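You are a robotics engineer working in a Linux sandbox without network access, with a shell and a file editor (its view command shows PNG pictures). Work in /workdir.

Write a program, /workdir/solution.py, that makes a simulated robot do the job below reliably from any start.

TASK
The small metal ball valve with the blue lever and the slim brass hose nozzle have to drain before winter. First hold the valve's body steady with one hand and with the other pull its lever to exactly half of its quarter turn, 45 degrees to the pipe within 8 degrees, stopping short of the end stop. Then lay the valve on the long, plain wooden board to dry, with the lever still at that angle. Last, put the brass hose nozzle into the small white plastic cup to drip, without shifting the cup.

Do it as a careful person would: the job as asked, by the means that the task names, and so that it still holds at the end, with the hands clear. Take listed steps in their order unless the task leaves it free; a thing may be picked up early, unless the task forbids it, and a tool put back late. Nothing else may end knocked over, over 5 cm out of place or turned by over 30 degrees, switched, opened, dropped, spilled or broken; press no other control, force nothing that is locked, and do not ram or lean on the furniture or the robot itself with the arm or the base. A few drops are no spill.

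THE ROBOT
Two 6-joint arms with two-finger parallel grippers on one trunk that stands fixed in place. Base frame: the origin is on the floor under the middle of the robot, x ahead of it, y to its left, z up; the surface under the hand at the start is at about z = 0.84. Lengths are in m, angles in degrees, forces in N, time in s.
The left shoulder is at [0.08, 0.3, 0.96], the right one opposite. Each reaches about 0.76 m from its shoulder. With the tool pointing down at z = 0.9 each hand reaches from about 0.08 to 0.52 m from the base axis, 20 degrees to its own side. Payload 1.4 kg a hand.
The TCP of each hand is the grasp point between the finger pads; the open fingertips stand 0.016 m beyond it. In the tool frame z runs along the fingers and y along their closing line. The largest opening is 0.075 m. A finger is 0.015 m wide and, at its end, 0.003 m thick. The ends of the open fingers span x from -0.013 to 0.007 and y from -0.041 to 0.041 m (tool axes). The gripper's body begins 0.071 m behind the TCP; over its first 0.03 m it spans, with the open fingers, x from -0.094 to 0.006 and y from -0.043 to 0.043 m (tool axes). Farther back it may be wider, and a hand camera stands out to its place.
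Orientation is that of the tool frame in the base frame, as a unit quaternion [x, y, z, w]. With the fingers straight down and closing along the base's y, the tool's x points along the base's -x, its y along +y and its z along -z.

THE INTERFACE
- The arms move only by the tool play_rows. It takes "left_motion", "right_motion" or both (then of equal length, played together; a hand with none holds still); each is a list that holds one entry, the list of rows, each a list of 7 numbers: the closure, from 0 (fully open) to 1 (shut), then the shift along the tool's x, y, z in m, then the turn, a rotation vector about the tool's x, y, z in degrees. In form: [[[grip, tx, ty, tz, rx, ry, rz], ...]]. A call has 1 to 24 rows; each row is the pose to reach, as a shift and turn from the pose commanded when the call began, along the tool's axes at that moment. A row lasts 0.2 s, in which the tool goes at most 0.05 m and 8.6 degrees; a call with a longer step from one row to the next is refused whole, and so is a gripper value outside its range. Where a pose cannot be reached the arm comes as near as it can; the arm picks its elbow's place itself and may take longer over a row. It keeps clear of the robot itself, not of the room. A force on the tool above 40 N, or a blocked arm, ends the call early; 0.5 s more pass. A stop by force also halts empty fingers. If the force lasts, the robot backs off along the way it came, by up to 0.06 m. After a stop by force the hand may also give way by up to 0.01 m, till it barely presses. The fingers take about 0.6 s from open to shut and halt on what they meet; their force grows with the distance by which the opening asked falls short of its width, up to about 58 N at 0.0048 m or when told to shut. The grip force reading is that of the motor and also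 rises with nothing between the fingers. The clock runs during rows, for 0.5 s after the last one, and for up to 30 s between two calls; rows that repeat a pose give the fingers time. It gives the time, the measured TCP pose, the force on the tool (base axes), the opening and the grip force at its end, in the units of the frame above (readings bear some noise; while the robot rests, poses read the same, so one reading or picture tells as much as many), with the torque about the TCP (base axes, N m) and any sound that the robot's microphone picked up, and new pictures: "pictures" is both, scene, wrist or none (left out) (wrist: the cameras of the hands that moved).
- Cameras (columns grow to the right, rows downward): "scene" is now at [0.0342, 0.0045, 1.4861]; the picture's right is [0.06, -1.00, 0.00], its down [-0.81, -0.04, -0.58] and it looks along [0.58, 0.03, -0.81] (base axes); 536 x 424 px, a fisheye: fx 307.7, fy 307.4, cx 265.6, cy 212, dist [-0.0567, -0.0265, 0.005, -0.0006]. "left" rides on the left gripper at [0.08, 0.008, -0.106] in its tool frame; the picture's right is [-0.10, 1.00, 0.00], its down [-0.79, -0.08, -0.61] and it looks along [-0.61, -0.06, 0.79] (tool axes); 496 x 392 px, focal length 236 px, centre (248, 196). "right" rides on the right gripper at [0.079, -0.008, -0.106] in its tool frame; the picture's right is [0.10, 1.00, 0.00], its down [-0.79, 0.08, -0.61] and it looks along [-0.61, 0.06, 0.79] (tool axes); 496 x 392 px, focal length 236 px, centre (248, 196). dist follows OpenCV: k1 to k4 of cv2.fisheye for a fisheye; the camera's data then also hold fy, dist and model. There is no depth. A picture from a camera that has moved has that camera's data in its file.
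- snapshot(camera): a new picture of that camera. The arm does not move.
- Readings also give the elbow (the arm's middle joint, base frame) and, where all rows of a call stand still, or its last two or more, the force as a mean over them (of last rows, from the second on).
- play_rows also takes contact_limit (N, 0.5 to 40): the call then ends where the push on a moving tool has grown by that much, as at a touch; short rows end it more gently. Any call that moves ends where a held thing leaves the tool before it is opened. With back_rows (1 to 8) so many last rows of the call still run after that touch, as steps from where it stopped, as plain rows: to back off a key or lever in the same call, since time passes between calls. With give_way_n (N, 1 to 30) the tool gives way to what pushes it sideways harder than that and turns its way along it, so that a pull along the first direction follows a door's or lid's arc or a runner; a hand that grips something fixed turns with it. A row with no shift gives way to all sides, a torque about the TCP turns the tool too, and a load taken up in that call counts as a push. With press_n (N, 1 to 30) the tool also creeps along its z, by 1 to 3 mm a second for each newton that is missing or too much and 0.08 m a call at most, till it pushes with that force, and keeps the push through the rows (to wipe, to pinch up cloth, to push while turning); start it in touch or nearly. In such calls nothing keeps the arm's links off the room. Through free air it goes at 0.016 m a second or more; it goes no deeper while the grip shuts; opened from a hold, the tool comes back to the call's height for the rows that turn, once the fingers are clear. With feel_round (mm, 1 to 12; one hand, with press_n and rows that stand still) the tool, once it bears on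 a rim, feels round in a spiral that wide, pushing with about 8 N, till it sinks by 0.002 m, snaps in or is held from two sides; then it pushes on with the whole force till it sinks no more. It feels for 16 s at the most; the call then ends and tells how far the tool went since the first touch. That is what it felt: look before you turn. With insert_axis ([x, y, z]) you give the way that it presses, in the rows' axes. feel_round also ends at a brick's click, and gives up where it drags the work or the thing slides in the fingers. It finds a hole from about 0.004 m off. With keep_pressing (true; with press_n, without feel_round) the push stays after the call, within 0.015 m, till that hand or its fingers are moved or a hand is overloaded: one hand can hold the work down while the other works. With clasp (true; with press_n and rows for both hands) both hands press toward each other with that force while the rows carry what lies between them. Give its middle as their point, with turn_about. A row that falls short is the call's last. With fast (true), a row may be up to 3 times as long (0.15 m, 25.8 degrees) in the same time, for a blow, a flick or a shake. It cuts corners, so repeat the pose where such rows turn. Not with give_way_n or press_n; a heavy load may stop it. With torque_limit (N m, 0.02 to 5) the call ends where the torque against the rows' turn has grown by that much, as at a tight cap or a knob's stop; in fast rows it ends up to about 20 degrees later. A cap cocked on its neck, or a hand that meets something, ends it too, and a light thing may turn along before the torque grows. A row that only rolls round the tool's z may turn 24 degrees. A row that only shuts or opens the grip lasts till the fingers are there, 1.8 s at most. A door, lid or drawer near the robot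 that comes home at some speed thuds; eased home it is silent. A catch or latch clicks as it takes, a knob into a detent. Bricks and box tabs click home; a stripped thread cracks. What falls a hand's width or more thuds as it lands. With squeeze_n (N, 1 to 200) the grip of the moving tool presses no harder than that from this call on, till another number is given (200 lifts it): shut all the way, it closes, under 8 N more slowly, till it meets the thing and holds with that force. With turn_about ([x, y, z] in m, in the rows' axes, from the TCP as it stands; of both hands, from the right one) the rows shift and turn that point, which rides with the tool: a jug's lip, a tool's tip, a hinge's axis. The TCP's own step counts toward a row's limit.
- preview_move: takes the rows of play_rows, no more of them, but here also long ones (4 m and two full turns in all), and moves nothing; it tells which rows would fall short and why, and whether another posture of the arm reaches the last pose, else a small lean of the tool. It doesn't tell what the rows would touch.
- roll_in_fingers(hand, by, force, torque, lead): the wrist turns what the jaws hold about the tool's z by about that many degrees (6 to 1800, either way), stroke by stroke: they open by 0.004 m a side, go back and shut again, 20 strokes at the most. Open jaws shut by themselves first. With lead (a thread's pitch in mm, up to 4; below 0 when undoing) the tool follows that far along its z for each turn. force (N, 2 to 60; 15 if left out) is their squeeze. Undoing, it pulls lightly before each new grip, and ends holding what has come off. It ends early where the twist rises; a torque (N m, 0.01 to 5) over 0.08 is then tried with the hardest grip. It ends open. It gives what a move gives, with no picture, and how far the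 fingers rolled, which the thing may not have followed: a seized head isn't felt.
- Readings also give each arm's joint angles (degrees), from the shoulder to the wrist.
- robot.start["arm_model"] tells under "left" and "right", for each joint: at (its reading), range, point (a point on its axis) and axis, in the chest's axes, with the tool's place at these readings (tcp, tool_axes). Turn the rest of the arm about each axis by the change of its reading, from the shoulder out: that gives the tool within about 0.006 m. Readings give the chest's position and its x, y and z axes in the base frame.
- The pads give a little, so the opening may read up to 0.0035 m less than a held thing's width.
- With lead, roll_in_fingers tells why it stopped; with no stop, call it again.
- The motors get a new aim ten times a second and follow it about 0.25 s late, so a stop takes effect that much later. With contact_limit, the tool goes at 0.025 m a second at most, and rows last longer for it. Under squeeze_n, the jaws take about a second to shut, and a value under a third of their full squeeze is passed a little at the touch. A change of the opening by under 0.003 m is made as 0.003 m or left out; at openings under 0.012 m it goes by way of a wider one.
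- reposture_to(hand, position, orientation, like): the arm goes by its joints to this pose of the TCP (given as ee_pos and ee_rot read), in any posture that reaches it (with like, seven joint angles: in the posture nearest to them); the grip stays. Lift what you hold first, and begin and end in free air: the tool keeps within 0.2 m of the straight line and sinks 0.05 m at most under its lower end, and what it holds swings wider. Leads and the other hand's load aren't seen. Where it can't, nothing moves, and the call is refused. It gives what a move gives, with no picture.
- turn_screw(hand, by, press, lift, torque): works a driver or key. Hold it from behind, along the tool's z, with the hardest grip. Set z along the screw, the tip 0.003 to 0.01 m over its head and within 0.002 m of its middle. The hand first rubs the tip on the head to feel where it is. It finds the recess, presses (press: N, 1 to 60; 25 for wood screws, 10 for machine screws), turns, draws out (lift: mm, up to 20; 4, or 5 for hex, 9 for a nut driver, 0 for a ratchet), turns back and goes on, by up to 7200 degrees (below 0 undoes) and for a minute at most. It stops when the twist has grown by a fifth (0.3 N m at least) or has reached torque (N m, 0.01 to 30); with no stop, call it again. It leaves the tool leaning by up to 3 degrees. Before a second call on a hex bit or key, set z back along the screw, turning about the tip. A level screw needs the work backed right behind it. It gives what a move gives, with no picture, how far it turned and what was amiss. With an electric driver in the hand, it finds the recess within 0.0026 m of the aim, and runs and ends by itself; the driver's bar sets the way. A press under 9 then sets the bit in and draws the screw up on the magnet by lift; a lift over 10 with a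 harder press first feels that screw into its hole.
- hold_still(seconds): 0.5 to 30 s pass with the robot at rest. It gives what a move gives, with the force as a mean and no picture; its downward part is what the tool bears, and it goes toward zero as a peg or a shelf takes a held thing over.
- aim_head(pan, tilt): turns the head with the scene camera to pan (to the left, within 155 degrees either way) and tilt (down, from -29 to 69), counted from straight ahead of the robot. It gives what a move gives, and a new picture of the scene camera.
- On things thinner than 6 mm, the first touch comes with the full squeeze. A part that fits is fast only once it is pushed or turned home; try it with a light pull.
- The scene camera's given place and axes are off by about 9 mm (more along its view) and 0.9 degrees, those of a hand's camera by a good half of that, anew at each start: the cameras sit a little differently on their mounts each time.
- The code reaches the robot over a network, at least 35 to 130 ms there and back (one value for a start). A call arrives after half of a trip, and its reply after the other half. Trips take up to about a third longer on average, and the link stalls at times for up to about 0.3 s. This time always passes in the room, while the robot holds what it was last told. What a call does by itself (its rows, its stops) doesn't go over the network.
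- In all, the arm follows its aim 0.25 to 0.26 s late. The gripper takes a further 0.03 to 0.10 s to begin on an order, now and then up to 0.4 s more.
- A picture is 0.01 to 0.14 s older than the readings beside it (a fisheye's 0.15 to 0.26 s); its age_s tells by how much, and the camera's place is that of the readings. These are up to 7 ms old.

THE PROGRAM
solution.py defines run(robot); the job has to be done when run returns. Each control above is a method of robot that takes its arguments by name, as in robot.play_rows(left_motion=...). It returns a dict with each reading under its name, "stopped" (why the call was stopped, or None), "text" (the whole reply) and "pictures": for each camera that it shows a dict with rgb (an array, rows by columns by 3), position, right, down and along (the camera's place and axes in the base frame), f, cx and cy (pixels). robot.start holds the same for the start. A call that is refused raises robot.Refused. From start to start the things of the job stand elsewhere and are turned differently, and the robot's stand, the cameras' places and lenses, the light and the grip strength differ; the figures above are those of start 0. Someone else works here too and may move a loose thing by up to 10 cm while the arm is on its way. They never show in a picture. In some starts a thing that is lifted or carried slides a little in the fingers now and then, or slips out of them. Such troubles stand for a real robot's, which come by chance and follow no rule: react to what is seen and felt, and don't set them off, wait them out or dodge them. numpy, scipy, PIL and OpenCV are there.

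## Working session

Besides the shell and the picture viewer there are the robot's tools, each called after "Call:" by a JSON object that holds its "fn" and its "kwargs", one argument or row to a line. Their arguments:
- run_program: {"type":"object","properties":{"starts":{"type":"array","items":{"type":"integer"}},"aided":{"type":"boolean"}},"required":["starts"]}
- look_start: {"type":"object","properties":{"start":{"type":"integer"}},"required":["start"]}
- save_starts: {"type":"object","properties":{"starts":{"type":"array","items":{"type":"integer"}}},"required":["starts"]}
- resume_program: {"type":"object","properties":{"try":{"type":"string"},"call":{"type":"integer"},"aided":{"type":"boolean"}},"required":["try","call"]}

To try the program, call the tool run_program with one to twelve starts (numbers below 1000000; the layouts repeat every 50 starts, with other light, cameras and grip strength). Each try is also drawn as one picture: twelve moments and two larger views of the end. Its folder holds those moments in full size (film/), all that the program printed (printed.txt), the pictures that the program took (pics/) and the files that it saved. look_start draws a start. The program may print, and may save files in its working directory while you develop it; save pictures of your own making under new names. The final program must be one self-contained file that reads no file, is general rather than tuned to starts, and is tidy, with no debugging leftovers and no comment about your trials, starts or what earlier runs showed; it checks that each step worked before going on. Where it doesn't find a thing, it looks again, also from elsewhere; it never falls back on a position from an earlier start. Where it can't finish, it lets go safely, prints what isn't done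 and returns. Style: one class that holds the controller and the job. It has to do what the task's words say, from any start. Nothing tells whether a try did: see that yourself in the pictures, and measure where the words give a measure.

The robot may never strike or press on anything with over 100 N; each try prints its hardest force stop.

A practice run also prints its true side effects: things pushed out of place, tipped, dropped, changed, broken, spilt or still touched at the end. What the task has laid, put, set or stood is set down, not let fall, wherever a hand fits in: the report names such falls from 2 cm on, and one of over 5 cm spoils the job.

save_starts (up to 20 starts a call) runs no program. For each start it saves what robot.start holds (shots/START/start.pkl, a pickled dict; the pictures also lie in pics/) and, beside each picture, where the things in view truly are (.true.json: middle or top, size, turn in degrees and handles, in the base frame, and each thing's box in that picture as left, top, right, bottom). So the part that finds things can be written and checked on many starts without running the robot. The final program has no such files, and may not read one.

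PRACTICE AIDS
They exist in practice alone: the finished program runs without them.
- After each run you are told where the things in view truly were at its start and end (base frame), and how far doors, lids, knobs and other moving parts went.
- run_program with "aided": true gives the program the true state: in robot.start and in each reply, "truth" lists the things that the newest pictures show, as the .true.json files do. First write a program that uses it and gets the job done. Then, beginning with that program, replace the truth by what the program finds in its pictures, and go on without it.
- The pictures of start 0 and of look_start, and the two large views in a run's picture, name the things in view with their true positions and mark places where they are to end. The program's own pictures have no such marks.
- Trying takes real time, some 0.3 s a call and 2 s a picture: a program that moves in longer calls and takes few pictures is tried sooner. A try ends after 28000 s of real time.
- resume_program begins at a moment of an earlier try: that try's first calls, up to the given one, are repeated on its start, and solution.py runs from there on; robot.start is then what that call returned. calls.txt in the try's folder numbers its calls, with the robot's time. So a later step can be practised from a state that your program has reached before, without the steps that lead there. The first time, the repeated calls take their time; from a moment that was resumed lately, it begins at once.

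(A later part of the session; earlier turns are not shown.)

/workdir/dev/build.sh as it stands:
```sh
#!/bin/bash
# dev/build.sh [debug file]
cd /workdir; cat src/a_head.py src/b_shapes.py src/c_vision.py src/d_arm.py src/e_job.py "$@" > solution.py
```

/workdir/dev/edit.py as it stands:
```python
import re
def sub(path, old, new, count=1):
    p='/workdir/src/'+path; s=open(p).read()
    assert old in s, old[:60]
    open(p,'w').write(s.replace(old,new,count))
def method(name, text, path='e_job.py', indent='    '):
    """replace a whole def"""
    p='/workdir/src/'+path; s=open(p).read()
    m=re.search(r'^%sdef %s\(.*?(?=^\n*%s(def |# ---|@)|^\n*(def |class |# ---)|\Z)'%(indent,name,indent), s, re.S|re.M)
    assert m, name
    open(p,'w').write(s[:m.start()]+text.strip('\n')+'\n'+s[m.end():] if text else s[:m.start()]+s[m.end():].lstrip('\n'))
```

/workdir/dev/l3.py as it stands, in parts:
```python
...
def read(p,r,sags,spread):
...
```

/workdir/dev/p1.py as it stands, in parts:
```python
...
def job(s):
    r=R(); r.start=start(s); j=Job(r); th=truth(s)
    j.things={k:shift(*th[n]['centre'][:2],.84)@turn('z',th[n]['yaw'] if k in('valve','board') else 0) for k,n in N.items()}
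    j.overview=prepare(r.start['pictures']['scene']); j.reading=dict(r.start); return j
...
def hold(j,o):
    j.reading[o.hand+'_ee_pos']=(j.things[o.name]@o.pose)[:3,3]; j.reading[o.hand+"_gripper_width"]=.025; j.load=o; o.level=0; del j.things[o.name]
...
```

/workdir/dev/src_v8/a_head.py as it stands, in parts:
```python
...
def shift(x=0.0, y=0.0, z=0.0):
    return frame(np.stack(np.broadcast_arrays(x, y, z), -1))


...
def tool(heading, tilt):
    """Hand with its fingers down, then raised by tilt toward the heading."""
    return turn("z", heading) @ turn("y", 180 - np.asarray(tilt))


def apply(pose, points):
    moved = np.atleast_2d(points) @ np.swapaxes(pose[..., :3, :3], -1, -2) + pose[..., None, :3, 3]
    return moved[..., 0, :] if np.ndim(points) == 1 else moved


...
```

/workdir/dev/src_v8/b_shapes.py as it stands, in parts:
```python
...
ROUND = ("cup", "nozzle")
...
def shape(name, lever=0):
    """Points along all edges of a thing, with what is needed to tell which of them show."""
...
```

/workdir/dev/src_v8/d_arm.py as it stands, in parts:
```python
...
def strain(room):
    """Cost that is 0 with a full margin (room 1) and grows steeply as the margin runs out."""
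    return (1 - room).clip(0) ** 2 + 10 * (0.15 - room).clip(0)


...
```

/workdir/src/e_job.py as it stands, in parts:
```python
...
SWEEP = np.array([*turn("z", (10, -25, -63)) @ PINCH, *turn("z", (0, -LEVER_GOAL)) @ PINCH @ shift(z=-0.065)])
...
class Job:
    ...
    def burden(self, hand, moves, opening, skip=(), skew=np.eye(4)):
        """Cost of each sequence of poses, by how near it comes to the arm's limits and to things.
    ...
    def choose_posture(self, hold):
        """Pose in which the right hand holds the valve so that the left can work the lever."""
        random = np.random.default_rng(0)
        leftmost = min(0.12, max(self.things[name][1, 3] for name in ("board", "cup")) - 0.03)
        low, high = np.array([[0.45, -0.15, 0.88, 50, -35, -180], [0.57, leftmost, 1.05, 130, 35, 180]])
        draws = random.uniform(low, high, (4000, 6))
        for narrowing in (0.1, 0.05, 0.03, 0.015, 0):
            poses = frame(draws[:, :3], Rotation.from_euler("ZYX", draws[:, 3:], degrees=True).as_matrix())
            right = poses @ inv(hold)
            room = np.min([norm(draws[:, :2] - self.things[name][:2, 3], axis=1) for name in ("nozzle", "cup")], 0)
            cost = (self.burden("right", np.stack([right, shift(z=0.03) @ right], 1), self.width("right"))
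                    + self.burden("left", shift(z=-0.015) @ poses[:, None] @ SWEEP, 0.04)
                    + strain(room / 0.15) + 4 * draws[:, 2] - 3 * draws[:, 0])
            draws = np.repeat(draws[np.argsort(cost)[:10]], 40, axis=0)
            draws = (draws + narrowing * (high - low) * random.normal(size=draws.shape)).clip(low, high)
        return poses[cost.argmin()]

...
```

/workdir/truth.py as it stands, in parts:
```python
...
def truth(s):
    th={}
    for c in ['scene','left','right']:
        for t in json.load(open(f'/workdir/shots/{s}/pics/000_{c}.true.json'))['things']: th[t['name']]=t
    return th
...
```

```bash
cd /workdir && cat > dev/ed11.py <<'E'
import sys; sys.path.insert(0,'dev')
from edit import *
sub('e_job.py','''        """Pose in which the right hand holds the valve so that the left can work the lever."""
''','''        """Pose in which the right hand holds the valve so that the left can work the lever.

        It is low, and away from the other things and the table's near edge, in case the valve falls.
        """
''')
sub('e_job.py','''        low, high = np.array([[0.45,''','''        edge = apply(self.things["board"], shape("board")["corners"])[:, 0].min() - 0.02
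        low, high = np.array([[0.45,''')
sub('e_job.py','''            room = np.min([norm(draws[:, :2] - self.things[name][:2, 3], axis=1) for name in ("nozzle", "cup")], 0)
''','''            rooms = [draws[:, 0] - edge, *(norm(draws[:, :2] - self.things[name][:2, 3], axis=1) for name in ROUND)]
''')
sub('e_job.py','+ strain(room / 0.15) + 4 * draws[:, 2] - 3 * draws[:, 0])','+ 3 * strain(np.array(rooms) / 0.16).sum(0) + 4 * draws[:, 2] - 2 * draws[:, 0])')
E
python3 dev/ed11.py && cat > dev/p3.py <<'E'
import sys; a=sys.argv; sys.argv=['x']; exec(open('/workdir/dev/p1.py').read().split("if __name__")[0])
for s in range(int(a[1]),50,2):
    j=job(s); tilt=(25,40,55)[s%3]; o=SimpleNamespace(name='valve',hand='right',pose=shift(-.031,0,.021)@tool(0,tilt)); o.hold=inv(o.pose); hold(j,o); out=f'{s:2d} t{tilt}'
    H=j.choose_posture(o.hold); r=H@inv(o.hold)
    b=j.burden("right",np.stack([r,shift(z=.03)@r])[None],.025)[0],j.burden("left",(shift(z=-.015)@H@SWEEP)[None],.04)[0]
    st=truth(s).get('chore list',{}).get('centre',[0])[0]
    out+=f" | {(H[:3,3]*1000).round().astype(int)} cup {norm((H-j.things['cup'])[:2,3])*1000:.0f} noz {norm((H-j.things['nozzle'])[:2,3])*1000:.0f} b {b[0]:.2f} {b[1]:.2f} stand {st} bmin {apply(j.things['board'],shape('board')['corners'])[:,0].min():.3f}"
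    print(out,flush=True)
E
export OMP_NUM_THREADS=1; python3 dev/p3.py 0 > /tmp/a & python3 dev/p3.py 1 > /tmp/b; wait; sort -n /tmp/a /tmp/b
```

```text
 0 t25 | [456 -59 924] cup 221 noz 147 b 0.00 0.01 stand 0.535 bmin 0.326
 1 t40 | [495 -13 983] cup 150 noz 219 b 0.00 0.00 stand 0.585 bmin 0.360
 2 t55 | [511 -12 989] cup 244 noz 116 b 0.00 0.00 stand 0.585 bmin 0.397
 3 t25 | [466 -29 936] cup 290 noz 167 b 0.00 0.00 stand 0.535 bmin 0.322
 4 t40 | [464  35 914] cup 158 noz 309 b 0.00 0.01 stand 0.485 bmin 0.312
 5 t55 | [507  29 978] cup 203 noz 171 b 0.00 0.00 stand 0.535 bmin 0.352
 6 t25 | [479  -7 925] cup 169 noz 150 b 0.00 0.00 stand 0.535 bmin 0.311
 7 t40 | [495 117 960] cup 117 noz 126 b 0.00 0.00 stand 0.585 bmin 0.384
 8 t55 | [515 -31 997] cup 132 noz 202 b 0.01 0.01 stand 0.585 bmin 0.410
 9 t25 | [502 -63 960] cup 271 noz 151 b 0.00 0.02 stand 0.585 bmin 0.377
10 t40 | [506  -1 969] cup 138 noz 229 b 0.00 0.00 stand 0.585 bmin 0.370
11 t55 | [499   4 985] cup 151 noz 153 b 0.00 0.00 stand 0.535 bmin 0.312
12 t25 | [513  75 925] cup 151 noz 135 b 0.00 0.00 stand 0.585 bmin 0.395
13 t40 | [543  52 935] cup 212 noz 173 b 0.00 0.00 stand 0.585 bmin 0.350
14 t55 | [511  64 920] cup 149 noz 126 b 0.00 0.00 stand 0.585 bmin 0.386
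15 t25 | [468 -10 941] cup 176 noz 119 b 0.00 0.00 stand 0.535 bmin 0.352
16 t40 | [533 -39 987] cup 151 noz 118 b 0.00 0.08 stand 0.585 bmin 0.410
17 t55 | [498  55 954] cup 155 noz 170 b 0.00 0.00 stand 0.485 bmin 0.313
18 t25 | [523 -18 963] cup 145 noz 215 b 0.00 0.01 stand 0.535 bmin 0.407
19 t40 | [470  40 983] cup 135 noz 139 b 0.00 0.00 stand 0.535 bmin 0.352
20 t55 | [518  53 926] cup 158 noz 181 b 0.00 0.00 stand 0.585 bmin 0.356
21 t25 | [477  90 920] cup 187 noz 159 b 0.00 0.00 stand 0.535 bmin 0.296
22 t40 | [496  28 919] cup 204 noz 147 b 0.00 0.00 stand 0.585 bmin 0.373
23 t55 | [486  56 955] cup 138 noz 144 b 0.00 0.00 stand 0.585 bmin 0.360
24 t25 | [565  37 935] cup 154 noz 140 b 0.00 0.02 stand 0.585 bmin 0.371
25 t40 | [528  41 925] cup 231 noz 213 b 0.00 0.01 stand 0.585 bmin 0.365
26 t55 | [485 -49 991] cup 222 noz 112 b 0.00 0.01 stand 0.535 bmin 0.345
27 t25 | [ 506  -76 1007] cup 117 noz 149 b 0.00 0.03 stand 0.585 bmin 0.381
28 t40 | [ 501  -35 1008] cup 246 noz 112 b 0.00 0.00 stand 0.585 bmin 0.372
29 t55 | [488  59 954] cup 112 noz 111 b 0.00 0.00 stand 0.535 bmin 0.378
30 t25 | [533  49 929] cup 153 noz 168 b 0.00 0.00 stand 0.535 bmin 0.360
31 t40 | [495 -22 990] cup 154 noz 180 b 0.00 0.00 stand 0.535 bmin 0.360
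32 t55 | [478  77 962] cup 133 noz 152 b 0.00 0.00 stand 0.535 bmin 0.371
33 t25 | [455  57 914] cup 155 noz 272 b 0.00 0.00 stand 0.485 bmin 0.284
34 t40 | [505 -24 979] cup 144 noz 154 b 0.00 0.01 stand 0.485 bmin 0.261
35 t55 | [518   7 975] cup 245 noz 152 b 0.00 0.03 stand 0.535 bmin 0.308
36 t25 | [500 120 934] cup 175 noz 140 b 0.00 0.00 stand 0.585 bmin 0.365
37 t40 | [468  11 969] cup 140 noz 150 b 0.00 0.00 stand 0.535 bmin 0.311
38 t55 | [450 -45 951] cup 167 noz 105 b 0.00 0.01 stand 0.535 bmin 0.319
39 t25 | [ 568  -49 1042] cup 304 noz 106 b 0.06 0.07 stand 0.585 bmin 0.388
40 t40 | [551  59 951] cup 147 noz 233 b 0.00 0.01 stand 0.585 bmin 0.420
41 t55 | [518  75 969] cup 150 noz 114 b 0.00 0.00 stand 0.585 bmin 0.410
42 t25 | [453 -35 937] cup 152 noz 211 b 0.00 0.00 stand 0.485 bmin 0.314
43 t40 | [510 114 955] cup 147 noz 171 b 0.00 0.00 stand 0.585 bmin 0.373
44 t55 | [517  50 930] cup 131 noz 146 b 0.00 0.00 stand 0.585 bmin 0.362
45 t25 | [508  12 936] cup 142 noz 142 b 0.00 0.01 stand 0.585 bmin 0.395
46 t40 | [506  69 940] cup 152 noz 178 b 0.00 0.00 stand 0.535 bmin 0.296
47 t55 | [ 569   36 1020] cup 172 noz 145 b 0.00 0.00 stand 0.535 bmin 0.390
48 t25 | [541   0 931] cup 153 noz 151 b 0.01 0.00 stand 0.585 bmin 0.423
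49 t40 | [467  14 928] cup 207 noz 135 b 0.00 0.00 stand 0.535 bmin 0.336
```

```bash
cd /workdir && python3 - <<'E'
import sys; sys.path.insert(0,'dev')
from edit import *
sub('e_job.py','+ 4 * draws[:, 2] - 2 * draws[:, 0])','+ 6 * draws[:, 2] - 2 * draws[:, 0])')
E
dev/build.sh && awk 'length>120' solution.py; dev/build.sh dev/dbg.py; python3 -c "import ast;ast.parse(open('solution.py').read())"
```

```text
(no output)
```

Call:
{"fn": "run_program", "kwargs": {
  "starts": [176,534,584,582,592,566,560,575,551,587,588,599],
  "aided": true
}}

```text
start 176: the program ran to its end; ended at 206 s after 133 calls; force stops 0; side effects: none; picture: runs/047_start176/film.png
truly, at the start (base frame, m): ball valve middle [0.586, -0.125, 0.862], turned 42.0 degrees; ball valve lever middle [0.597, -0.115, 0.888], turned to 0.0 degrees (shut 90.0, open 0.0); oak shelf board middle [0.408, 0.076, 0.85], turned -83.0 degrees; hose nozzle middle [0.531, 0.053, 0.882], turned -123.0 degrees; mixing cup middle [0.591, 0.145, 0.873], turned -21.0 degrees; chore list middle [0.535, -0.33, 0.84], its own corners [[0.584, -0.256, 0.84], [0.474, -0.265, 0.84], [0.486, -0.405, 0.84], [0.596, -0.395, 0.84]], 100% lying open; trailer hubcap middle [0.44, -0.6, 0.853], turned -90.0 degrees; tin of paste wax middle [0.73, -0.31, 0.853], turned 90.0 degrees; wheel cloth middle [0.677, -0.497, 0.843], its own corners [[0.746, -0.572, 0.844], [0.749, -0.433, 0.843], [0.611, -0.425, 0.845], [0.608, -0.564, 0.843]], 100% lying open; sanding block middle [0.74, -0.15, 0.855], turned 90.0 degrees; waxing brush middle [0.72, 0.088, 0.882], turned 90.0 degrees
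truly, at the end (base frame, m): ball valve middle [0.399, 0.091, 0.882], turned 91.0 degrees; ball valve lever middle [0.409, 0.102, 0.908], turned to 44.3 degrees (shut 90.0, open 0.0); oak shelf board middle [0.408, 0.076, 0.85], turned -83.0 degrees; hose nozzle middle [0.598, 0.147, 0.886], turned 167.0 degrees; mixing cup middle [0.591, 0.145, 0.873], turned -21.0 degrees; chore list middle [0.535, -0.33, 0.84], its own corners [[0.584, -0.256, 0.84], [0.474, -0.265, 0.84], [0.486, -0.405, 0.84], [0.596, -0.395, 0.84]], 100% lying open; trailer hubcap middle [0.44, -0.6, 0.853], turned -90.0 degrees; wheel cloth middle [0.677, -0.497, 0.843], its own corners [[0.746, -0.572, 0.844], [0.749, -0.433, 0.843], [0.611, -0.425, 0.845], [0.608, -0.564, 0.843]], 100% lying open; tin of paste wax middle [0.73, -0.31, 0.853], turned 90.0 degrees
truly, parts that move: ball valve lever turns from 90 (shut) to 0 (open) degrees: 0 at the start, 0 to 44.3 on the way, 44.3 at the end; spray bottle trigger turns from 0 (shut) to 20 (open) degrees: -0 at the start, -0 to -0 on the way, -0 at the end
Done.

start 534: the program ran to its end; ended at 284 s after 166 calls; force stops 0; side effects: none; picture: runs/047_start534/film.png
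truly, at the start (base frame, m): ball valve middle [0.547, -0.124, 0.862], turned -179.0 degrees; ball valve lever middle [0.532, -0.124, 0.888], turned to 0.0 degrees (shut 90.0, open 0.0); oak shelf board middle [0.378, 0.049, 0.85], turned -142.0 degrees; hose nozzle middle [0.626, 0.072, 0.882], turned 122.0 degrees; mixing cup middle [0.552, 0.113, 0.873], turned 96.0 degrees; chore list middle [0.485, -0.28, 0.84], its own corners [[0.534, -0.206, 0.84], [0.424, -0.215, 0.84], [0.436, -0.355, 0.84], [0.546, -0.345, 0.84]], 100% lying open; trailer hubcap middle [0.39, -0.55, 0.853], turned -90.0 degrees; wheel cloth middle [0.627, -0.447, 0.843], its own corners [[0.696, -0.522, 0.844], [0.699, -0.383, 0.843], [0.561, -0.375, 0.845], [0.558, -0.514, 0.843]], 100% lying open; tin of paste wax middle [0.68, -0.26, 0.853], turned 90.0 degrees; sanding block middle [0.69, -0.1, 0.855], turned 90.0 degrees; waxing brush middle [0.708, 0.107, 0.882], turned 90.0 degrees; spray bottle middle [0.7, -0.6, 0.975], turned -70.0 degrees; spray bottle trigger middle [0.687, -0.566, 1.065], turned to -0.0 degrees (shut 0.0, open 20.0)
truly, at the end (base frame, m): ball valve middle [0.398, 0.053, 0.882], turned 35.0 degrees; ball valve lever middle [0.413, 0.05, 0.908], turned to 44.3 degrees (shut 90.0, open 0.0); oak shelf board middle [0.378, 0.049, 0.85], turned -142.0 degrees; hose nozzle middle [0.559, 0.116, 0.887], turned 92.0 degrees; mixing cup middle [0.555, 0.112, 0.873], turned 96.0 degrees; chore list middle [0.485, -0.28, 0.84], its own corners [[0.534, -0.206, 0.84], [0.424, -0.215, 0.84], [0.436, -0.355, 0.84], [0.546, -0.345, 0.84]], 100% lying open; trailer hubcap middle [0.39, -0.55, 0.853], turned -90.0 degrees; wheel cloth middle [0.627, -0.447, 0.843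], its own corners [[0.696, -0.522, 0.844], [0.699, -0.383, 0.843], [0.561, -0.375, 0.845], [0.558, -0.514, 0.843]], 100% lying open; tin of paste wax middle [0.68, -0.26, 0.853], turned 90.0 degrees; spray bottle trigger middle [0.687, -0.566, 1.065], turned to -0.0 degrees (shut 0.0, open 20.0); spray bottle middle [0.7, -0.6, 0.975], turned -70.0 degrees
truly, parts that move: ball valve lever turns from 90 (shut) to 0 (open) degrees: 0 at the start, 0 to 44.3 on the way, 44.3 at the end; spray bottle trigger turns from 0 (shut) to 20 (open) degrees: -0 at the start, -0 to -0 on the way, -0 at the end; second garage door section turns from -4 (shut) to 100 (open) degrees: 0 at the start, 0 to 0 on the way, 0 at the end
Done.

start 584: the program ran to its end; ended at 293 s after 175 calls; force stops 0; side effects: none; picture: runs/047_start584/film.png
truly, at the start (base frame, m): ball valve middle [0.547, -0.124, 0.862], turned -179.0 degrees; ball valve lever middle [0.532, -0.124, 0.888], turned to 0.0 degrees (shut 90.0, open 0.0); oak shelf board middle [0.378, 0.049, 0.85], turned -142.0 degrees; hose nozzle middle [0.626, 0.072, 0.882], turned 122.0 degrees; mixing cup middle [0.552, 0.113, 0.873], turned 96.0 degrees; chore list middle [0.485, -0.28, 0.84], its own corners [[0.534, -0.206, 0.84], [0.424, -0.215, 0.84], [0.436, -0.355, 0.84], [0.546, -0.345, 0.84]], 100% lying open; trailer hubcap middle [0.39, -0.55, 0.853], turned -90.0 degrees; wheel cloth middle [0.627, -0.447, 0.843], its own corners [[0.696, -0.522, 0.844], [0.699, -0.383, 0.843], [0.561, -0.375, 0.845], [0.558, -0.514, 0.843]], 100% lying open; tin of paste wax middle [0.68, -0.26, 0.853], turned 90.0 degrees; sanding block middle [0.69, -0.1, 0.855], turned 90.0 degrees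; waxing brush middle [0.708, 0.107, 0.882], turned 90.0 degrees; spray bottle middle [0.7, -0.6, 0.975], turned -70.0 degrees; spray bottle trigger middle [0.687, -0.566, 1.065], turned to -0.0 degrees (shut 0.0, open 20.0)
truly, at the end (base frame, m): ball valve middle [0.395, 0.058, 0.882], turned 40.0 degrees; ball valve lever middle [0.409, 0.057, 0.908], turned to 44.9 degrees (shut 90.0, open 0.0); oak shelf board middle [0.378, 0.049, 0.85], turned -142.0 degrees; hose nozzle middle [0.554, 0.117, 0.887], turned 72.0 degrees; mixing cup middle [0.553, 0.112, 0.873], turned 96.0 degrees; chore list middle [0.485, -0.28, 0.84], its own corners [[0.534, -0.206, 0.84], [0.424, -0.215, 0.84], [0.436, -0.355, 0.84], [0.546, -0.345, 0.84]], 100% lying open; trailer hubcap middle [0.39, -0.55, 0.853], turned -90.0 degrees; wheel cloth middle [0.627, -0.447, 0.843], its own corners [[0.696, -0.522, 0.844], [0.699, -0.383, 0.843], [0.561, -0.375, 0.845], [0.558, -0.514, 0.843]], 100% lying open; tin of paste wax middle [0.68, -0.26, 0.853], turned 90.0 degrees; spray bottle trigger middle [0.687, -0.566, 1.065], turned to -0.0 degrees (shut 0.0, open 20.0); spray bottle middle [0.7, -0.6, 0.975], turned -70.0 degrees
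truly, parts that move: ball valve lever turns from 90 (shut) to 0 (open) degrees: 0 at the start, 0 to 44.9 on the way, 44.9 at the end; spray bottle trigger turns from 0 (shut) to 20 (open) degrees: -0 at the start, -0 to -0 on the way, -0 at the end; second garage door section turns from -4 (shut) to 100 (open) degrees: 0 at the start, 0 to 0 on the way, 0 at the end
Done.

start 582: the program ran to its end; ended at 170 s after 118 calls; force stops 0; side effects: none; picture: runs/047_start582/film.png
truly, at the start (base frame, m): ball valve middle [0.5, -0.073, 0.862], turned -30.0 degrees; ball valve lever middle [0.513, -0.081, 0.888], turned to 0.0 degrees (shut 90.0, open 0.0); oak shelf board middle [0.443, 0.107, 0.85], turned 78.0 degrees; hose nozzle middle [0.63, 0.086, 0.882], turned -110.0 degrees; mixing cup middle [0.596, 0.014, 0.873], turned -88.0 degrees; chore list middle [0.535, -0.33, 0.84], its own corners [[0.584, -0.256, 0.84], [0.474, -0.265, 0.84], [0.486, -0.405, 0.84], [0.596, -0.395, 0.84]], 100% lying open; trailer hubcap middle [0.44, -0.6, 0.853], turned -90.0 degrees; tin of paste wax middle [0.73, -0.31, 0.853], turned 90.0 degrees; wheel cloth middle [0.677, -0.497, 0.843], its own corners [[0.746, -0.572, 0.844], [0.749, -0.433, 0.843], [0.611, -0.425, 0.845], [0.608, -0.564, 0.843]], 100% lying open; sanding block middle [0.74, -0.15, 0.855], turned 90.0 degrees; waxing brush middle [0.72, 0.019, 0.882], turned 90.0 degrees
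truly, at the end (base frame, m): ball valve middle [0.446, 0.126, 0.882], turned 80.0 degrees; ball valve lever middle [0.458, 0.134, 0.908], turned to 45.3 degrees (shut 90.0, open 0.0); oak shelf board middle [0.443, 0.107, 0.85], turned 78.0 degrees; hose nozzle middle [0.597, 0.018, 0.887], turned -132.0 degrees; mixing cup middle [0.596, 0.014, 0.873], turned -88.0 degrees; chore list middle [0.535, -0.33, 0.84], its own corners [[0.584, -0.256, 0.84], [0.474, -0.265, 0.84], [0.486, -0.405, 0.84], [0.596, -0.395, 0.84]], 100% lying open; trailer hubcap middle [0.44, -0.6, 0.853], turned -90.0 degrees; wheel cloth middle [0.677, -0.497, 0.843], its own corners [[0.746, -0.572, 0.844], [0.749, -0.433, 0.843], [0.611, -0.425, 0.845], [0.608, -0.564, 0.843]], 100% lying open; tin of paste wax middle [0.73, -0.31, 0.853], turned 90.0 degrees
truly, parts that move: ball valve lever turns from 90 (shut) to 0 (open) degrees: 0 at the start, 0 to 45.3 on the way, 45.3 at the end
Done.

start 592: the program ran to its end; ended at 243 s after 152 calls; force stops 0; side effects: none; picture: runs/047_start592/film.png
truly, at the start (base frame, m): ball valve middle [0.58, -0.068, 0.862], turned -87.0 degrees; ball valve lever middle [0.581, -0.083, 0.888], turned to 0.0 degrees (shut 90.0, open 0.0); oak shelf board middle [0.392, 0.008, 0.85], turned 74.0 degrees; hose nozzle middle [0.661, -0.002, 0.882], turned 158.0 degrees; mixing cup middle [0.582, 0.045, 0.873], turned -55.0 degrees; chore list middle [0.485, -0.28, 0.84], its own corners [[0.534, -0.206, 0.84], [0.424, -0.215, 0.84], [0.436, -0.355, 0.84], [0.546, -0.345, 0.84]], 100% lying open; trailer hubcap middle [0.39, -0.55, 0.853], turned -90.0 degrees; wheel cloth middle [0.627, -0.447, 0.843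], its own corners [[0.696, -0.522, 0.844], [0.699, -0.383, 0.843], [0.561, -0.375, 0.845], [0.558, -0.514, 0.843]], 100% lying open; tin of paste wax middle [0.68, -0.26, 0.853], turned 90.0 degrees; sanding block middle [0.69, -0.1, 0.855], turned 90.0 degrees; waxing brush middle [0.751, 0.107, 0.882], turned 90.0 degrees; spray bottle middle [0.7, -0.6, 0.975], turned -70.0 degrees; spray bottle trigger middle [0.687, -0.566, 1.065], turned to -0.0 degrees (shut 0.0, open 20.0)
truly, at the end (base frame, m): ball valve middle [0.403, 0.01, 0.882], turned 67.0 degrees; ball valve lever middle [0.417, 0.016, 0.908], turned to 44.5 degrees (shut 90.0, open 0.0); oak shelf board middle [0.392, 0.008, 0.85], turned 74.0 degrees; hose nozzle middle [0.585, 0.04, 0.887], turned 147.0 degrees; mixing cup middle [0.582, 0.045, 0.873], turned -56.0 degrees; chore list middle [0.485, -0.28, 0.84], its own corners [[0.534, -0.206, 0.84], [0.424, -0.215, 0.84], [0.436, -0.355, 0.84], [0.546, -0.345, 0.84]], 100% lying open; trailer hubcap middle [0.39, -0.55, 0.853], turned -90.0 degrees; wheel cloth middle [0.627, -0.447, 0.843], its own corners [[0.696, -0.522, 0.844], [0.699, -0.383, 0.843], [0.561, -0.375, 0.845], [0.558, -0.514, 0.843]], 100% lying open; tin of paste wax middle [0.68, -0.26, 0.853], turned 90.0 degrees; spray bottle trigger middle [0.687, -0.566, 1.065], turned to -0.0 degrees (shut 0.0, open 20.0)
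truly, parts that move: ball valve lever turns from 90 (shut) to 0 (open) degrees: 0 at the start, 0 to 44.6 on the way, 44.5 at the end; spray bottle trigger turns from 0 (shut) to 20 (open) degrees: -0 at the start, -0 to -0 on the way, -0 at the end; second garage door section turns from -4 (shut) to 100 (open) degrees: 0 at the start, 0 to 0 on the way, 0 at the end
Done.

start 566: the program ran to its end; ended at 882 s after 438 calls; force stops 0; side effects: none; picture: runs/047_start566/film.png
truly, at the start (base frame, m): ball valve middle [0.584, -0.123, 0.862], turned 177.0 degrees; ball valve lever middle [0.569, -0.122, 0.888], turned to 0.0 degrees (shut 90.0, open 0.0); oak shelf board middle [0.46, 0.033, 0.85], turned -90.0 degrees; hose nozzle middle [0.644, 0.0, 0.882], turned -67.0 degrees; mixing cup middle [0.601, 0.095, 0.873], turned -61.0 degrees; chore list middle [0.585, -0.28, 0.84], its own corners [[0.634, -0.206, 0.84], [0.524, -0.215, 0.84], [0.536, -0.355, 0.84], [0.646, -0.345, 0.84]], 100% lying open; trailer hubcap middle [0.49, -0.55, 0.853], turned -90.0 degrees; wheel cloth middle [0.727, -0.447, 0.843], its own corners [[0.796, -0.522, 0.844], [0.799, -0.383, 0.843], [0.661, -0.375, 0.845], [0.658, -0.514, 0.843]], 100% lying open; tin of paste wax middle [0.78, -0.26, 0.853], turned 90.0 degrees; sanding block middle [0.79, -0.1, 0.855], turned 90.0 degrees; waxing brush middle [0.77, 0.06, 0.882], turned 90.0 degrees
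truly, at the end (base frame, m): ball valve middle [0.452, 0.093, 0.882], turned 81.0 degrees; ball valve lever middle [0.464, 0.102, 0.908], turned to 44.2 degrees (shut 90.0, open 0.0); oak shelf board middle [0.437, 0.033, 0.85], turned -101.0 degrees; hose nozzle middle [0.454, -0.169, 0.85], turned 85.0 degrees; mixing cup middle [0.601, 0.095, 0.873], turned -61.0 degrees; trailer hubcap middle [0.49, -0.55, 0.853], turned -90.0 degrees; chore list middle [0.585, -0.28, 0.84], its own corners [[0.634, -0.206, 0.84], [0.524, -0.215, 0.84], [0.536, -0.355, 0.84], [0.646, -0.345, 0.84]], 100% lying open; wheel cloth middle [0.727, -0.447, 0.843], its own corners [[0.796, -0.522, 0.844], [0.799, -0.383, 0.843], [0.661, -0.375, 0.845], [0.658, -0.514, 0.843]], 100% lying open
truly, parts that move: ball valve lever turns from 90 (shut) to 0 (open) degrees: 0 at the start, 0 to 44.2 on the way, 44.2 at the end; spray bottle trigger turns from 0 (shut) to 20 (open) degrees: -0 at the start, -0 to -0 on the way, -0 at the end
Not done: putting the nozzle into the cup (the nozzle slipped).

start 560: the program ran to its end; ended at 198 s after 131 calls; force stops 0; side effects: none; picture: runs/047_start560/film.png
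truly, at the start (base frame, m): ball valve middle [0.528, -0.04, 0.862], turned 81.0 degrees; ball valve lever middle [0.53, -0.025, 0.888], turned to 0.0 degrees (shut 90.0, open 0.0); oak shelf board middle [0.453, 0.141, 0.85], turned -71.0 degrees; hose nozzle middle [0.702, 0.117, 0.882], turned -81.0 degrees; mixing cup middle [0.621, 0.075, 0.873], turned -77.0 degrees; chore list middle [0.585, -0.23, 0.84], its own corners [[0.634, -0.156, 0.84], [0.524, -0.165, 0.84], [0.536, -0.305, 0.84], [0.646, -0.295, 0.84]], 100% lying open; trailer hubcap middle [0.49, -0.5, 0.853], turned -90.0 degrees; wheel cloth middle [0.727, -0.397, 0.843], its own corners [[0.796, -0.472, 0.844], [0.799, -0.333, 0.843], [0.661, -0.325, 0.845], [0.658, -0.464, 0.843]], 100% lying open; tin of paste wax middle [0.78, -0.21, 0.853], turned 90.0 degrees; waxing brush middle [0.77, 0.116, 0.882], turned 90.0 degrees
truly, at the end (base frame, m): ball valve middle [0.456, 0.143, 0.882], turned 75.0 degrees; ball valve lever middle [0.468, 0.15, 0.908], turned to 43.1 degrees (shut 90.0, open 0.0); oak shelf board middle [0.453, 0.141, 0.85], turned -71.0 degrees; hose nozzle middle [0.633, 0.079, 0.887], turned -123.0 degrees; mixing cup middle [0.622, 0.075, 0.873], turned -77.0 degrees; trailer hubcap middle [0.49, -0.5, 0.853], turned -90.0 degrees; chore list middle [0.585, -0.23, 0.84], its own corners [[0.634, -0.156, 0.84], [0.524, -0.165, 0.84], [0.536, -0.305, 0.84], [0.646, -0.295, 0.84]], 100% lying open; wheel cloth middle [0.727, -0.397, 0.843], its own corners [[0.796, -0.472, 0.844], [0.799, -0.333, 0.843], [0.661, -0.325, 0.845], [0.658, -0.464, 0.843]], 100% lying open
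truly, parts that move: ball valve lever turns from 90 (shut) to 0 (open) degrees: 0 at the start, 0 to 43.1 on the way, 43.1 at the end
Done.

start 575: the program ran to its end; ended at 185 s after 121 calls; force stops 0; side effects: none; picture: runs/047_start575/film.png
truly, at the start (base frame, m): ball valve middle [0.573, -0.068, 0.862], turned 104.0 degrees; ball valve lever middle [0.569, -0.054, 0.888], turned to 0.0 degrees (shut 90.0, open 0.0); oak shelf board middle [0.478, 0.094, 0.85], turned 176.0 degrees; hose nozzle middle [0.734, 0.093, 0.882], turned -151.0 degrees; mixing cup middle [0.701, 0.194, 0.873], turned 103.0 degrees; chore list middle [0.585, -0.28, 0.84], its own corners [[0.634, -0.206, 0.84], [0.524, -0.215, 0.84], [0.536, -0.355, 0.84], [0.646, -0.345, 0.84]], 100% lying open; trailer hubcap middle [0.49, -0.55, 0.853], turned -90.0 degrees; wheel cloth middle [0.727, -0.447, 0.843], its own corners [[0.796, -0.522, 0.844], [0.799, -0.383, 0.843], [0.661, -0.375, 0.845], [0.658, -0.514, 0.843]], 100% lying open; tin of paste wax middle [0.78, -0.26, 0.853], turned 90.0 degrees; sanding block middle [0.79, -0.1, 0.855], turned 90.0 degrees
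truly, at the end (base frame, m): ball valve middle [0.474, 0.102, 0.882], turned -2.0 degrees; ball valve lever middle [0.484, 0.091, 0.908], turned to 45.7 degrees (shut 90.0, open 0.0); oak shelf board middle [0.478, 0.094, 0.85], turned 176.0 degrees; hose nozzle middle [0.699, 0.196, 0.887], turned -141.0 degrees; mixing cup middle [0.699, 0.195, 0.873], turned 103.0 degrees; trailer hubcap middle [0.49, -0.55, 0.853], turned -90.0 degrees; chore list middle [0.585, -0.28, 0.84], its own corners [[0.634, -0.206, 0.84], [0.524, -0.215, 0.84], [0.536, -0.355, 0.84], [0.646, -0.345, 0.84]], 100% lying open
truly, parts that move: ball valve lever turns from 90 (shut) to 0 (open) degrees: 0 at the start, 0 to 45.7 on the way, 45.7 at the end; second garage door section turns from -4 (shut) to 100 (open) degrees: 0 at the start, 0 to 0 on the way, 0 at the end
Done.

start 551: the program ran to its end; ended at 505 s after 278 calls; force stops 0; side effects: mixing cup tipped; mixing cup on the floor; mixing cup was pushed out of place; picture: runs/047_start551/film.png
truly, at the start (base frame, m): ball valve middle [0.617, -0.078, 0.862], turned 20.0 degrees; ball valve lever middle [0.631, -0.073, 0.888], turned to 0.0 degrees (shut 90.0, open 0.0); oak shelf board middle [0.456, 0.076, 0.85], turned 62.0 degrees; hose nozzle middle [0.709, 0.034, 0.882], turned -7.0 degrees; mixing cup middle [0.61, 0.083, 0.873], turned -31.0 degrees; chore list middle [0.585, -0.28, 0.84], its own corners [[0.634, -0.206, 0.84], [0.524, -0.215, 0.84], [0.536, -0.355, 0.84], [0.646, -0.345, 0.84]], 100% lying open; trailer hubcap middle [0.49, -0.55, 0.853], turned -90.0 degrees; wheel cloth middle [0.727, -0.447, 0.843], its own corners [[0.796, -0.522, 0.844], [0.799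, -0.383, 0.843], [0.661, -0.375, 0.845], [0.658, -0.514, 0.843]], 100% lying open; tin of paste wax middle [0.78, -0.26, 0.853], turned 90.0 degrees; sanding block middle [0.79, -0.1, 0.855], turned 90.0 degrees; waxing brush middle [0.77, 0.053, 0.882], turned 90.0 degrees
truly, at the end (base frame, m): ball valve middle [0.441, 0.078, 0.882], turned 65.0 degrees; ball valve lever middle [0.455, 0.084, 0.908], turned to 44.6 degrees (shut 90.0, open 0.0); oak shelf board middle [0.452, 0.078, 0.85], turned 65.0 degrees; hose nozzle middle [0.635, 0.025, 0.883], turned -11.0 degrees; mixing cup middle [0.409, 0.807, 0.036], turned 135.0 degrees; waxing brush middle [0.77, 0.053, 0.882], turned 90.0 degrees; sanding block middle [0.79, -0.1, 0.855], turned 90.0 degrees; chore list middle [0.585, -0.28, 0.84], its own corners [[0.634, -0.206, 0.84], [0.524, -0.215, 0.84], [0.536, -0.355, 0.84], [0.646, -0.345, 0.84]], 100% lying open; tin of paste wax middle [0.78, -0.26, 0.853], turned 90.0 degrees
truly, parts that move: ball valve lever turns from 90 (shut) to 0 (open) degrees: 0 at the start, 0 to 44.7 on the way, 44.6 at the end; spray bottle trigger turns from 0 (shut) to 20 (open) degrees: -0 at the start, -0 to -0 on the way, -0 at the end
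Not done: putting the nozzle into the cup (the cup is not where it was).

start 587: the program ran to its end; ended at 1039 s after 538 calls; force stops 0; side effects: none; picture: runs/047_start587/film.png
truly, at the start (base frame, m): ball valve middle [0.578, -0.148, 0.862], turned -160.0 degrees; ball valve lever middle [0.564, -0.153, 0.888], turned to 0.0 degrees (shut 90.0, open 0.0); oak shelf board middle [0.389, 0.03, 0.85], turned -106.0 degrees; hose nozzle middle [0.618, 0.007, 0.882], turned -25.0 degrees; mixing cup middle [0.59, 0.079, 0.873], turned -96.0 degrees; chore list middle [0.535, -0.33, 0.84], its own corners [[0.584, -0.256, 0.84], [0.474, -0.265, 0.84], [0.486, -0.405, 0.84], [0.596, -0.395, 0.84]], 100% lying open; trailer hubcap middle [0.44, -0.6, 0.853], turned -90.0 degrees; tin of paste wax middle [0.73, -0.31, 0.853], turned 90.0 degrees; wheel cloth middle [0.677, -0.497, 0.843], its own corners [[0.746, -0.572, 0.844], [0.749, -0.433, 0.843], [0.611, -0.425, 0.845], [0.608, -0.564, 0.843]], 100% lying open; sanding block middle [0.74, -0.15, 0.855], turned 90.0 degrees
truly, at the end (base frame, m): ball valve middle [0.391, 0.042, 0.882], turned 73.0 degrees; ball valve lever middle [0.405, 0.049, 0.908], turned to 44.3 degrees (shut 90.0, open 0.0); oak shelf board middle [0.389, 0.03, 0.85], turned -106.0 degrees; hose nozzle middle [0.715, 0.061, 0.85], turned 144.0 degrees; mixing cup middle [0.583, 0.081, 0.873], turned -95.0 degrees; waxing brush middle [0.789, 0.057, 0.882], turned 90.0 degrees; chore list middle [0.535, -0.33, 0.84], its own corners [[0.584, -0.256, 0.84], [0.474, -0.265, 0.84], [0.486, -0.405, 0.84], [0.596, -0.395, 0.84]], 100% lying open; sanding block middle [0.74, -0.15, 0.855], turned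 90.0 degrees; trailer hubcap middle [0.44, -0.6, 0.853], turned -90.0 degrees; wheel cloth middle [0.677, -0.497, 0.843], its own corners [[0.746, -0.572, 0.844], [0.749, -0.433, 0.843], [0.611, -0.425, 0.845], [0.608, -0.564, 0.843]], 100% lying open; tin of paste wax middle [0.73, -0.31, 0.853], turned 90.0 degrees
truly, parts that move: ball valve lever turns from 90 (shut) to 0 (open) degrees: 0 at the start, 0 to 44.4 on the way, 44.3 at the end; spray bottle trigger turns from 0 (shut) to 20 (open) degrees: -0 at the start, -0 to -0 on the way, -0 at the end; second garage door section turns from -4 (shut) to 100 (open) degrees: 0 at the start, 0 to 0 on the way, 0 at the end
Not done: putting the nozzle into the cup (there is no place for the nozzle).

start 588: the program ran to its end; ended at 239 s after 158 calls; force stops 0; side effects: none; picture: runs/047_start588/film.png
truly, at the start (base frame, m): ball valve middle [0.466, -0.137, 0.862], turned -105.0 degrees; ball valve lever middle [0.462, -0.151, 0.888], turned to 0.0 degrees (shut 90.0, open 0.0); oak shelf board middle [0.369, 0.08, 0.85], turned -90.0 degrees; hose nozzle middle [0.514, 0.038, 0.882], turned -139.0 degrees; mixing cup middle [0.511, 0.11, 0.873], turned 172.0 degrees; chore list middle [0.535, -0.28, 0.84], its own corners [[0.584, -0.206, 0.84], [0.474, -0.215, 0.84], [0.486, -0.355, 0.84], [0.596, -0.345, 0.84]], 100% lying open; trailer hubcap middle [0.44, -0.55, 0.853], turned -90.0 degrees; wheel cloth middle [0.677, -0.447, 0.843], its own corners [[0.746, -0.522, 0.844], [0.749, -0.383, 0.843], [0.611, -0.375, 0.845], [0.608, -0.514, 0.843]], 100% lying open; tin of paste wax middle [0.73, -0.26, 0.853], turned 90.0 degrees; waxing brush middle [0.679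, 0.107, 0.882], turned 90.0 degrees; sanding block middle [0.74, -0.1, 0.855], turned 90.0 degrees
truly, at the end (base frame, m): ball valve middle [0.371, 0.083, 0.882], turned 92.0 degrees; ball valve lever middle [0.381, 0.094, 0.908], turned to 43.0 degrees (shut 90.0, open 0.0); oak shelf board middle [0.369, 0.08, 0.85], turned -90.0 degrees; hose nozzle middle [0.513, 0.108, 0.887], turned 180.0 degrees; mixing cup middle [0.511, 0.11, 0.873], turned 172.0 degrees; trailer hubcap middle [0.44, -0.55, 0.853], turned -90.0 degrees; chore list middle [0.535, -0.28, 0.84], its own corners [[0.584, -0.206, 0.84], [0.474, -0.215, 0.84], [0.486, -0.355, 0.84], [0.596, -0.345, 0.84]], 100% lying open; wheel cloth middle [0.677, -0.447, 0.843], its own corners [[0.746, -0.522, 0.844], [0.749, -0.383, 0.843], [0.611, -0.375, 0.845], [0.608, -0.514, 0.843]], 100% lying open; tin of paste wax middle [0.73, -0.26, 0.853], turned 90.0 degrees
truly, parts that move: ball valve lever turns from 90 (shut) to 0 (open) degrees: 0 at the start, 0 to 43 on the way, 43 at the end; spray bottle trigger turns from 0 (shut) to 20 (open) degrees: -0 at the start, -0 to -0 on the way, -0 at the end
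Done.

start 599: the program ran to its end; ended at 176 s after 111 calls; force stops 0; side effects: none; picture: runs/047_start599/film.png
truly, at the start (base frame, m): ball valve middle [0.608, -0.088, 0.862], turned 64.0 degrees; ball valve lever middle [0.615, -0.075, 0.888], turned to 0.0 degrees (shut 90.0, open 0.0); oak shelf board middle [0.392, -0.031, 0.85], turned -93.0 degrees; hose nozzle middle [0.594, 0.059, 0.882], turned -30.0 degrees; mixing cup middle [0.586, 0.184, 0.873], turned -78.0 degrees; chore list middle [0.535, -0.28, 0.84], its own corners [[0.584, -0.206, 0.84], [0.474, -0.215, 0.84], [0.486, -0.355, 0.84], [0.596, -0.345, 0.84]], 100% lying open; trailer hubcap middle [0.44, -0.55, 0.853], turned -90.0 degrees; wheel cloth middle [0.677, -0.447, 0.843], its own corners [[0.746, -0.522, 0.844], [0.749, -0.383, 0.843], [0.611, -0.375, 0.845], [0.608, -0.514, 0.843]], 100% lying open; tin of paste wax middle [0.73, -0.26, 0.853], turned 90.0 degrees; sanding block middle [0.74, -0.1, 0.855], turned 90.0 degrees; waxing brush middle [0.782, 0.107, 0.882], turned 90.0 degrees
truly, at the end (base frame, m): ball valve middle [0.397, -0.025, 0.882], turned 89.0 degrees; ball valve lever middle [0.408, -0.015, 0.908], turned to 46.1 degrees (shut 90.0, open 0.0); oak shelf board middle [0.392, -0.031, 0.85], turned -93.0 degrees; hose nozzle middle [0.586, 0.186, 0.887], turned -37.0 degrees; mixing cup middle [0.587, 0.184, 0.873], turned -78.0 degrees; trailer hubcap middle [0.44, -0.55, 0.853], turned -90.0 degrees; chore list middle [0.535, -0.28, 0.84], its own corners [[0.584, -0.206, 0.84], [0.474, -0.215, 0.84], [0.486, -0.355, 0.84], [0.596, -0.345, 0.84]], 100% lying open; wheel cloth middle [0.677, -0.447, 0.843], its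 own corners [[0.746, -0.522, 0.844], [0.749, -0.383, 0.843], [0.611, -0.375, 0.845], [0.608, -0.514, 0.843]], 100% lying open; tin of paste wax middle [0.73, -0.26, 0.853], turned 90.0 degrees
truly, parts that move: ball valve lever turns from 90 (shut) to 0 (open) degrees: 0 at the start, 0 to 46.1 on the way, 46.1 at the end
Done.
```

```bash
cd /workdir && python3 dev/sum.py 047 | cut -c1-420
```

```text
047_start176 Done. cup 0
   
   !26 pick/relocate: the valve is not where it was
   take:v,r,c0.00,o75,D h[-36 -1 22|55 w26] L0/0.0 L43/44.3 h[-32 -1 22|55 w26] rel(z0.891 t17) take:n,l,c0.00,o75,D h[2 1 57|42 w19] h[0 0 58|45 w19] rel(z0.887 t2)
047_start534 Done. cup 3
   take:v,r,c3.00,o75,- h[33 0 17|38 w26] h[29 -1 17|43 w26] rel(z0.862 t0) take:v,r,c0.19,o75,D h[-31 0 20|28 w26] L2/0.0 L44/44.3 h[-29 -1 19|43 w26] rel(z0.884 t5) take:n,l,c1.43,o75,D 
   !198 pick/take/relocate: the nozzle is not where it was
   take:n,l,c1.52,o75,D h[0 1 68|42 w16] h[1 0 70|42 w15] rel(z0.887 t3)
047_start551 Not done cup 751
   take:v,r,c0.00,o75,D h[-29 0 23|40 w26] L1/0.0 L43/44.6 h[-29 0 23|50 w26] rel(z0.883 t1) take:n,r,c4.35,o75,D h[-1 -2 56|70 w18] h[-1 -1 57|69 w18] rel(z0.915 t12) 
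   !200 drain_nozzle: the nozzle is not in the cup
   take:n,l,c4.79,o75,D 
   !227 pick/take: the nozzle is not where it was
   
   !249 pick/relocate: the nozzle is not where it was
   take:n,l,c6.26,o75,D 
   !290 pick/take: the nozzle is not where it was
   take:n,l,c7.29,o75,D 
   !317 pick/take/relocate: the nozzle is not where it was
   
   !344 pick/find: the nozzle is not where it was
   take:n,l,c9.33,o52,D 
   !397 pick/take: the hand does not get to the nozzle
   ~~ heard: thud, thud take:n,r,c0.08,o75,D h[2 1 65|53 w16] 
   !483 stand_nozzle/find_cup: the cup is not where it was
   rel(z0.884 t6)
047_start560 Done. cup 1
   take:v,r,c0.00,o75,D h[-32 0 19|41 w26] L0/0.0 L42/43.1 h[-32 0 18|45 w26] rel(z0.883 t3) take:n,l,c1.71,o75,D h[0 0 64|55 w17] rel(z0.887 t4)
047_start566 Not done cup 0
   take:v,r,c3.01,o75,- h[29 0 21|36 w26] h[26 0 21|43 w26] rel(z0.865 t10) take:v,r,c0.71,o75,D ~~ STOP stopped in row 7 (rig 
   !98 pick/take: the valve slipped
   take:v,r,c0.06,o75,D h[-29 0 16|38 w26] L-4/0.0 L43/44.2 h[-30 0 17|40 w26] rel(z0.884 t10) take:n,r,c0.83,o75,D ~the arm is stretched ~~ STOP stopped in row 7 (rig 
   !246 pick/take: the nozzle slipped
   ~~ STOP stopped in row 8 (rig 
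   !252 recover: a move was stopped: stopped in row 8 right hand: the arm was blocked; the commanded pose is
   take:n,r,c3.54,o52,- 
   !295 pick/take: the hand does not get to the nozzle
   take:n,r,c3.64,o75,- ~the arm can't take that pose h[-9 1 26|-56 w27] ~~ STOP stopped in row 11 (ri 
   !353 travel: a move was stopped: stopped in row 11 right hand: the arm was blocked hand on something outs
   ~~ STOP stopped in row 9 (rig 
   !371 travel: a move was stopped: stopped in row 9 right hand: the arm was blocked; the commanded pose is 
   ~the arm can't take that pose HOP rel(z0.898 t94) ~~ STOP stopped in row 9 (rig 
   !392 recover: a move was stopped: stopped in row 9 right hand: the arm was blocked; the commanded pose is
   take:n,r,c3.96,o75,- ~the arm can't take that pose 
   !431 pick/take: the nozzle is not where it was
   take:n,r,c4.62,o75,- 
   !474 pick/take: the hand does not get to the nozzle
   ~~ STOP stopped in row 16 (ri 
   !478 recover/travel: a move was stopped: stopped in row 16 right hand: the arm was blocked; the commanded
   take:n,r,c4.07,o75,- h[-1 0 5
047_start575 Done. cup 2
   take:v,r,c0.81,o75,D h[-30 0 21|46 w26] L2/0.0 L44/45.7 h[-30 0 22|46 w26] rel(z0.883 t4) take:n,l,c4.14,o75,D h[1 -1 57|65 w18] h[0 0 57|61 w18] rel(z0.888 t6)
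047_start582 Done. cup 0
   take:v,r,c0.03,o75,D h[-34 0 18|33 w26] L2/0.0 L44/45.3 h[-31 0 18|41 w26] rel(z0.883 t4) take:n,l,c0.94,o40,D h[3 -3 64|54 w16] h[3 -3 64|53 w16] rel(z0.887 t0)
047_start584 Done. cup 1
   take:v,r,c3.00,o75,- h[34 0 21|42 w26] h[34 0 20|42 w26] rel(z0.863 t2) take:v,r,c0.18,o75,D h[-28 0 17|28 w26] L0/0.0 L2/0.0 L44/44.9 h[-27 0 17|34 w26] rel(z0.883 t4) take:n,l,c0.97,o75,D h[2 0 64|48 w16] h[3 0 64|46 w16] rel(z0.887 t1)
047_start587 Not done cup 7
   take:v,r,c3.00,o75,- h[29 0 22|39 w26] ~~ STOP stopped in row 5 (rig 
   !47 travel: the valve slipped
   take:v,r,c5.48,o52,- 
   !95 pick/take: the fingers missed the valve
   take:v,r,c7.13,o52,- ~the arm can't take that pose 
   !152 pick/take: the hand does not get to the valve
   take:v,r,c8.09,o75,- h[31 -8 12|-19 w26] rel(z0.856 t99) take:v,r,c10.91,o75,- h[-31 -8 12|-8 w26] rel(z0.856 t100) take:v,r,c9.69,o52,- h[-31 -10 23|15 w26] rel(z0.866 t26) take:v,r,c0.00,o75,D h[-31 0 23|40 w26] L0/0.0 L44/44.4 h[-29 0 22|48 w26] rel(z0.884 t6) take:n,r,c1.37,o40,D ~~ STOP stopped in row 7 (rig 
   !493 pick/take: the nozzle slipped
   take:n,r,c8.80,o40,- ~the arm is stretched ~~ STOP stopped in row 7 (rig 
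   !549 pick/take: the nozzle slipped
   take:n,l,c25.83,o52,- 
   !584 pick/take: the nozzle is not where it was
   take:n,l,c14.27,o40,- h[-8 4 8|36 w29] ~~ STOP stopped in row 5 (lef 
   !640 travel: the nozzle slipped
   take:n,l,c12.13,o40,- h[-11 5 11|23 w27] h[-11 5 9|24 w27] 
   !710 set_down: the nozzle does not come to rest
   h[-11 5 9|22 w27] 
   !739 set_down: the nozzle does not come to rest
   rel(z0.852 t96) take:n,l,c17.64,o52,- h[-6 3 6|38 w29] h[-7 3 6|21 w29] 
   !843 set_down: the nozzle does not come to rest
   
   !856 choose_spot: there is no place for the nozzle
   rel(z0.852 t100)
047_start588 Done. cup 0
   take:v,r,c3.00,o75,- h[32 0 21|39 w26] h[30 0 20|42 w26] rel(z0.863 t2) take:v,r,c0.22,o75,D h[-28 0 17|28 w26] L2/0.0 L42/43.0 h[-28 0 17|30 w26] rel(z0.883 t3) take:n,r,c0.05,o75,D h[1 0 61|51 w18] h[0 1 63|49 w17] rel(z0.887 t1)
047_start592 Done. cup 0
   take:v,r,c3.48,o75,- h[33 0 22|48 w26] h[32 -1 22|49 w26] rel(z0.864 t8) take:v,r,c0.69,o75,D h[-30 0 15|29 w26] L1/0.0 L46/44.5 h[-30 0 15|29 w26] rel(z0.885 t8) take:n,r,c1.35,o40,D h[2 2 66|63 w16] h[2 3 65|63 w16] rel(z0.887 t2)
047_start599 Done. cup 1
   take:v,r,c0.00,o75,D h[-32 0 21|39 w26] L0/0.0 L44/46.1 h[-31 0 20|39 w26] rel(z0.883 t4) take:n,l,c0.00,o75,D h[1 0 66|44 w16] h[-4 5 70|47 w16] rel(z0.887 t4)
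```

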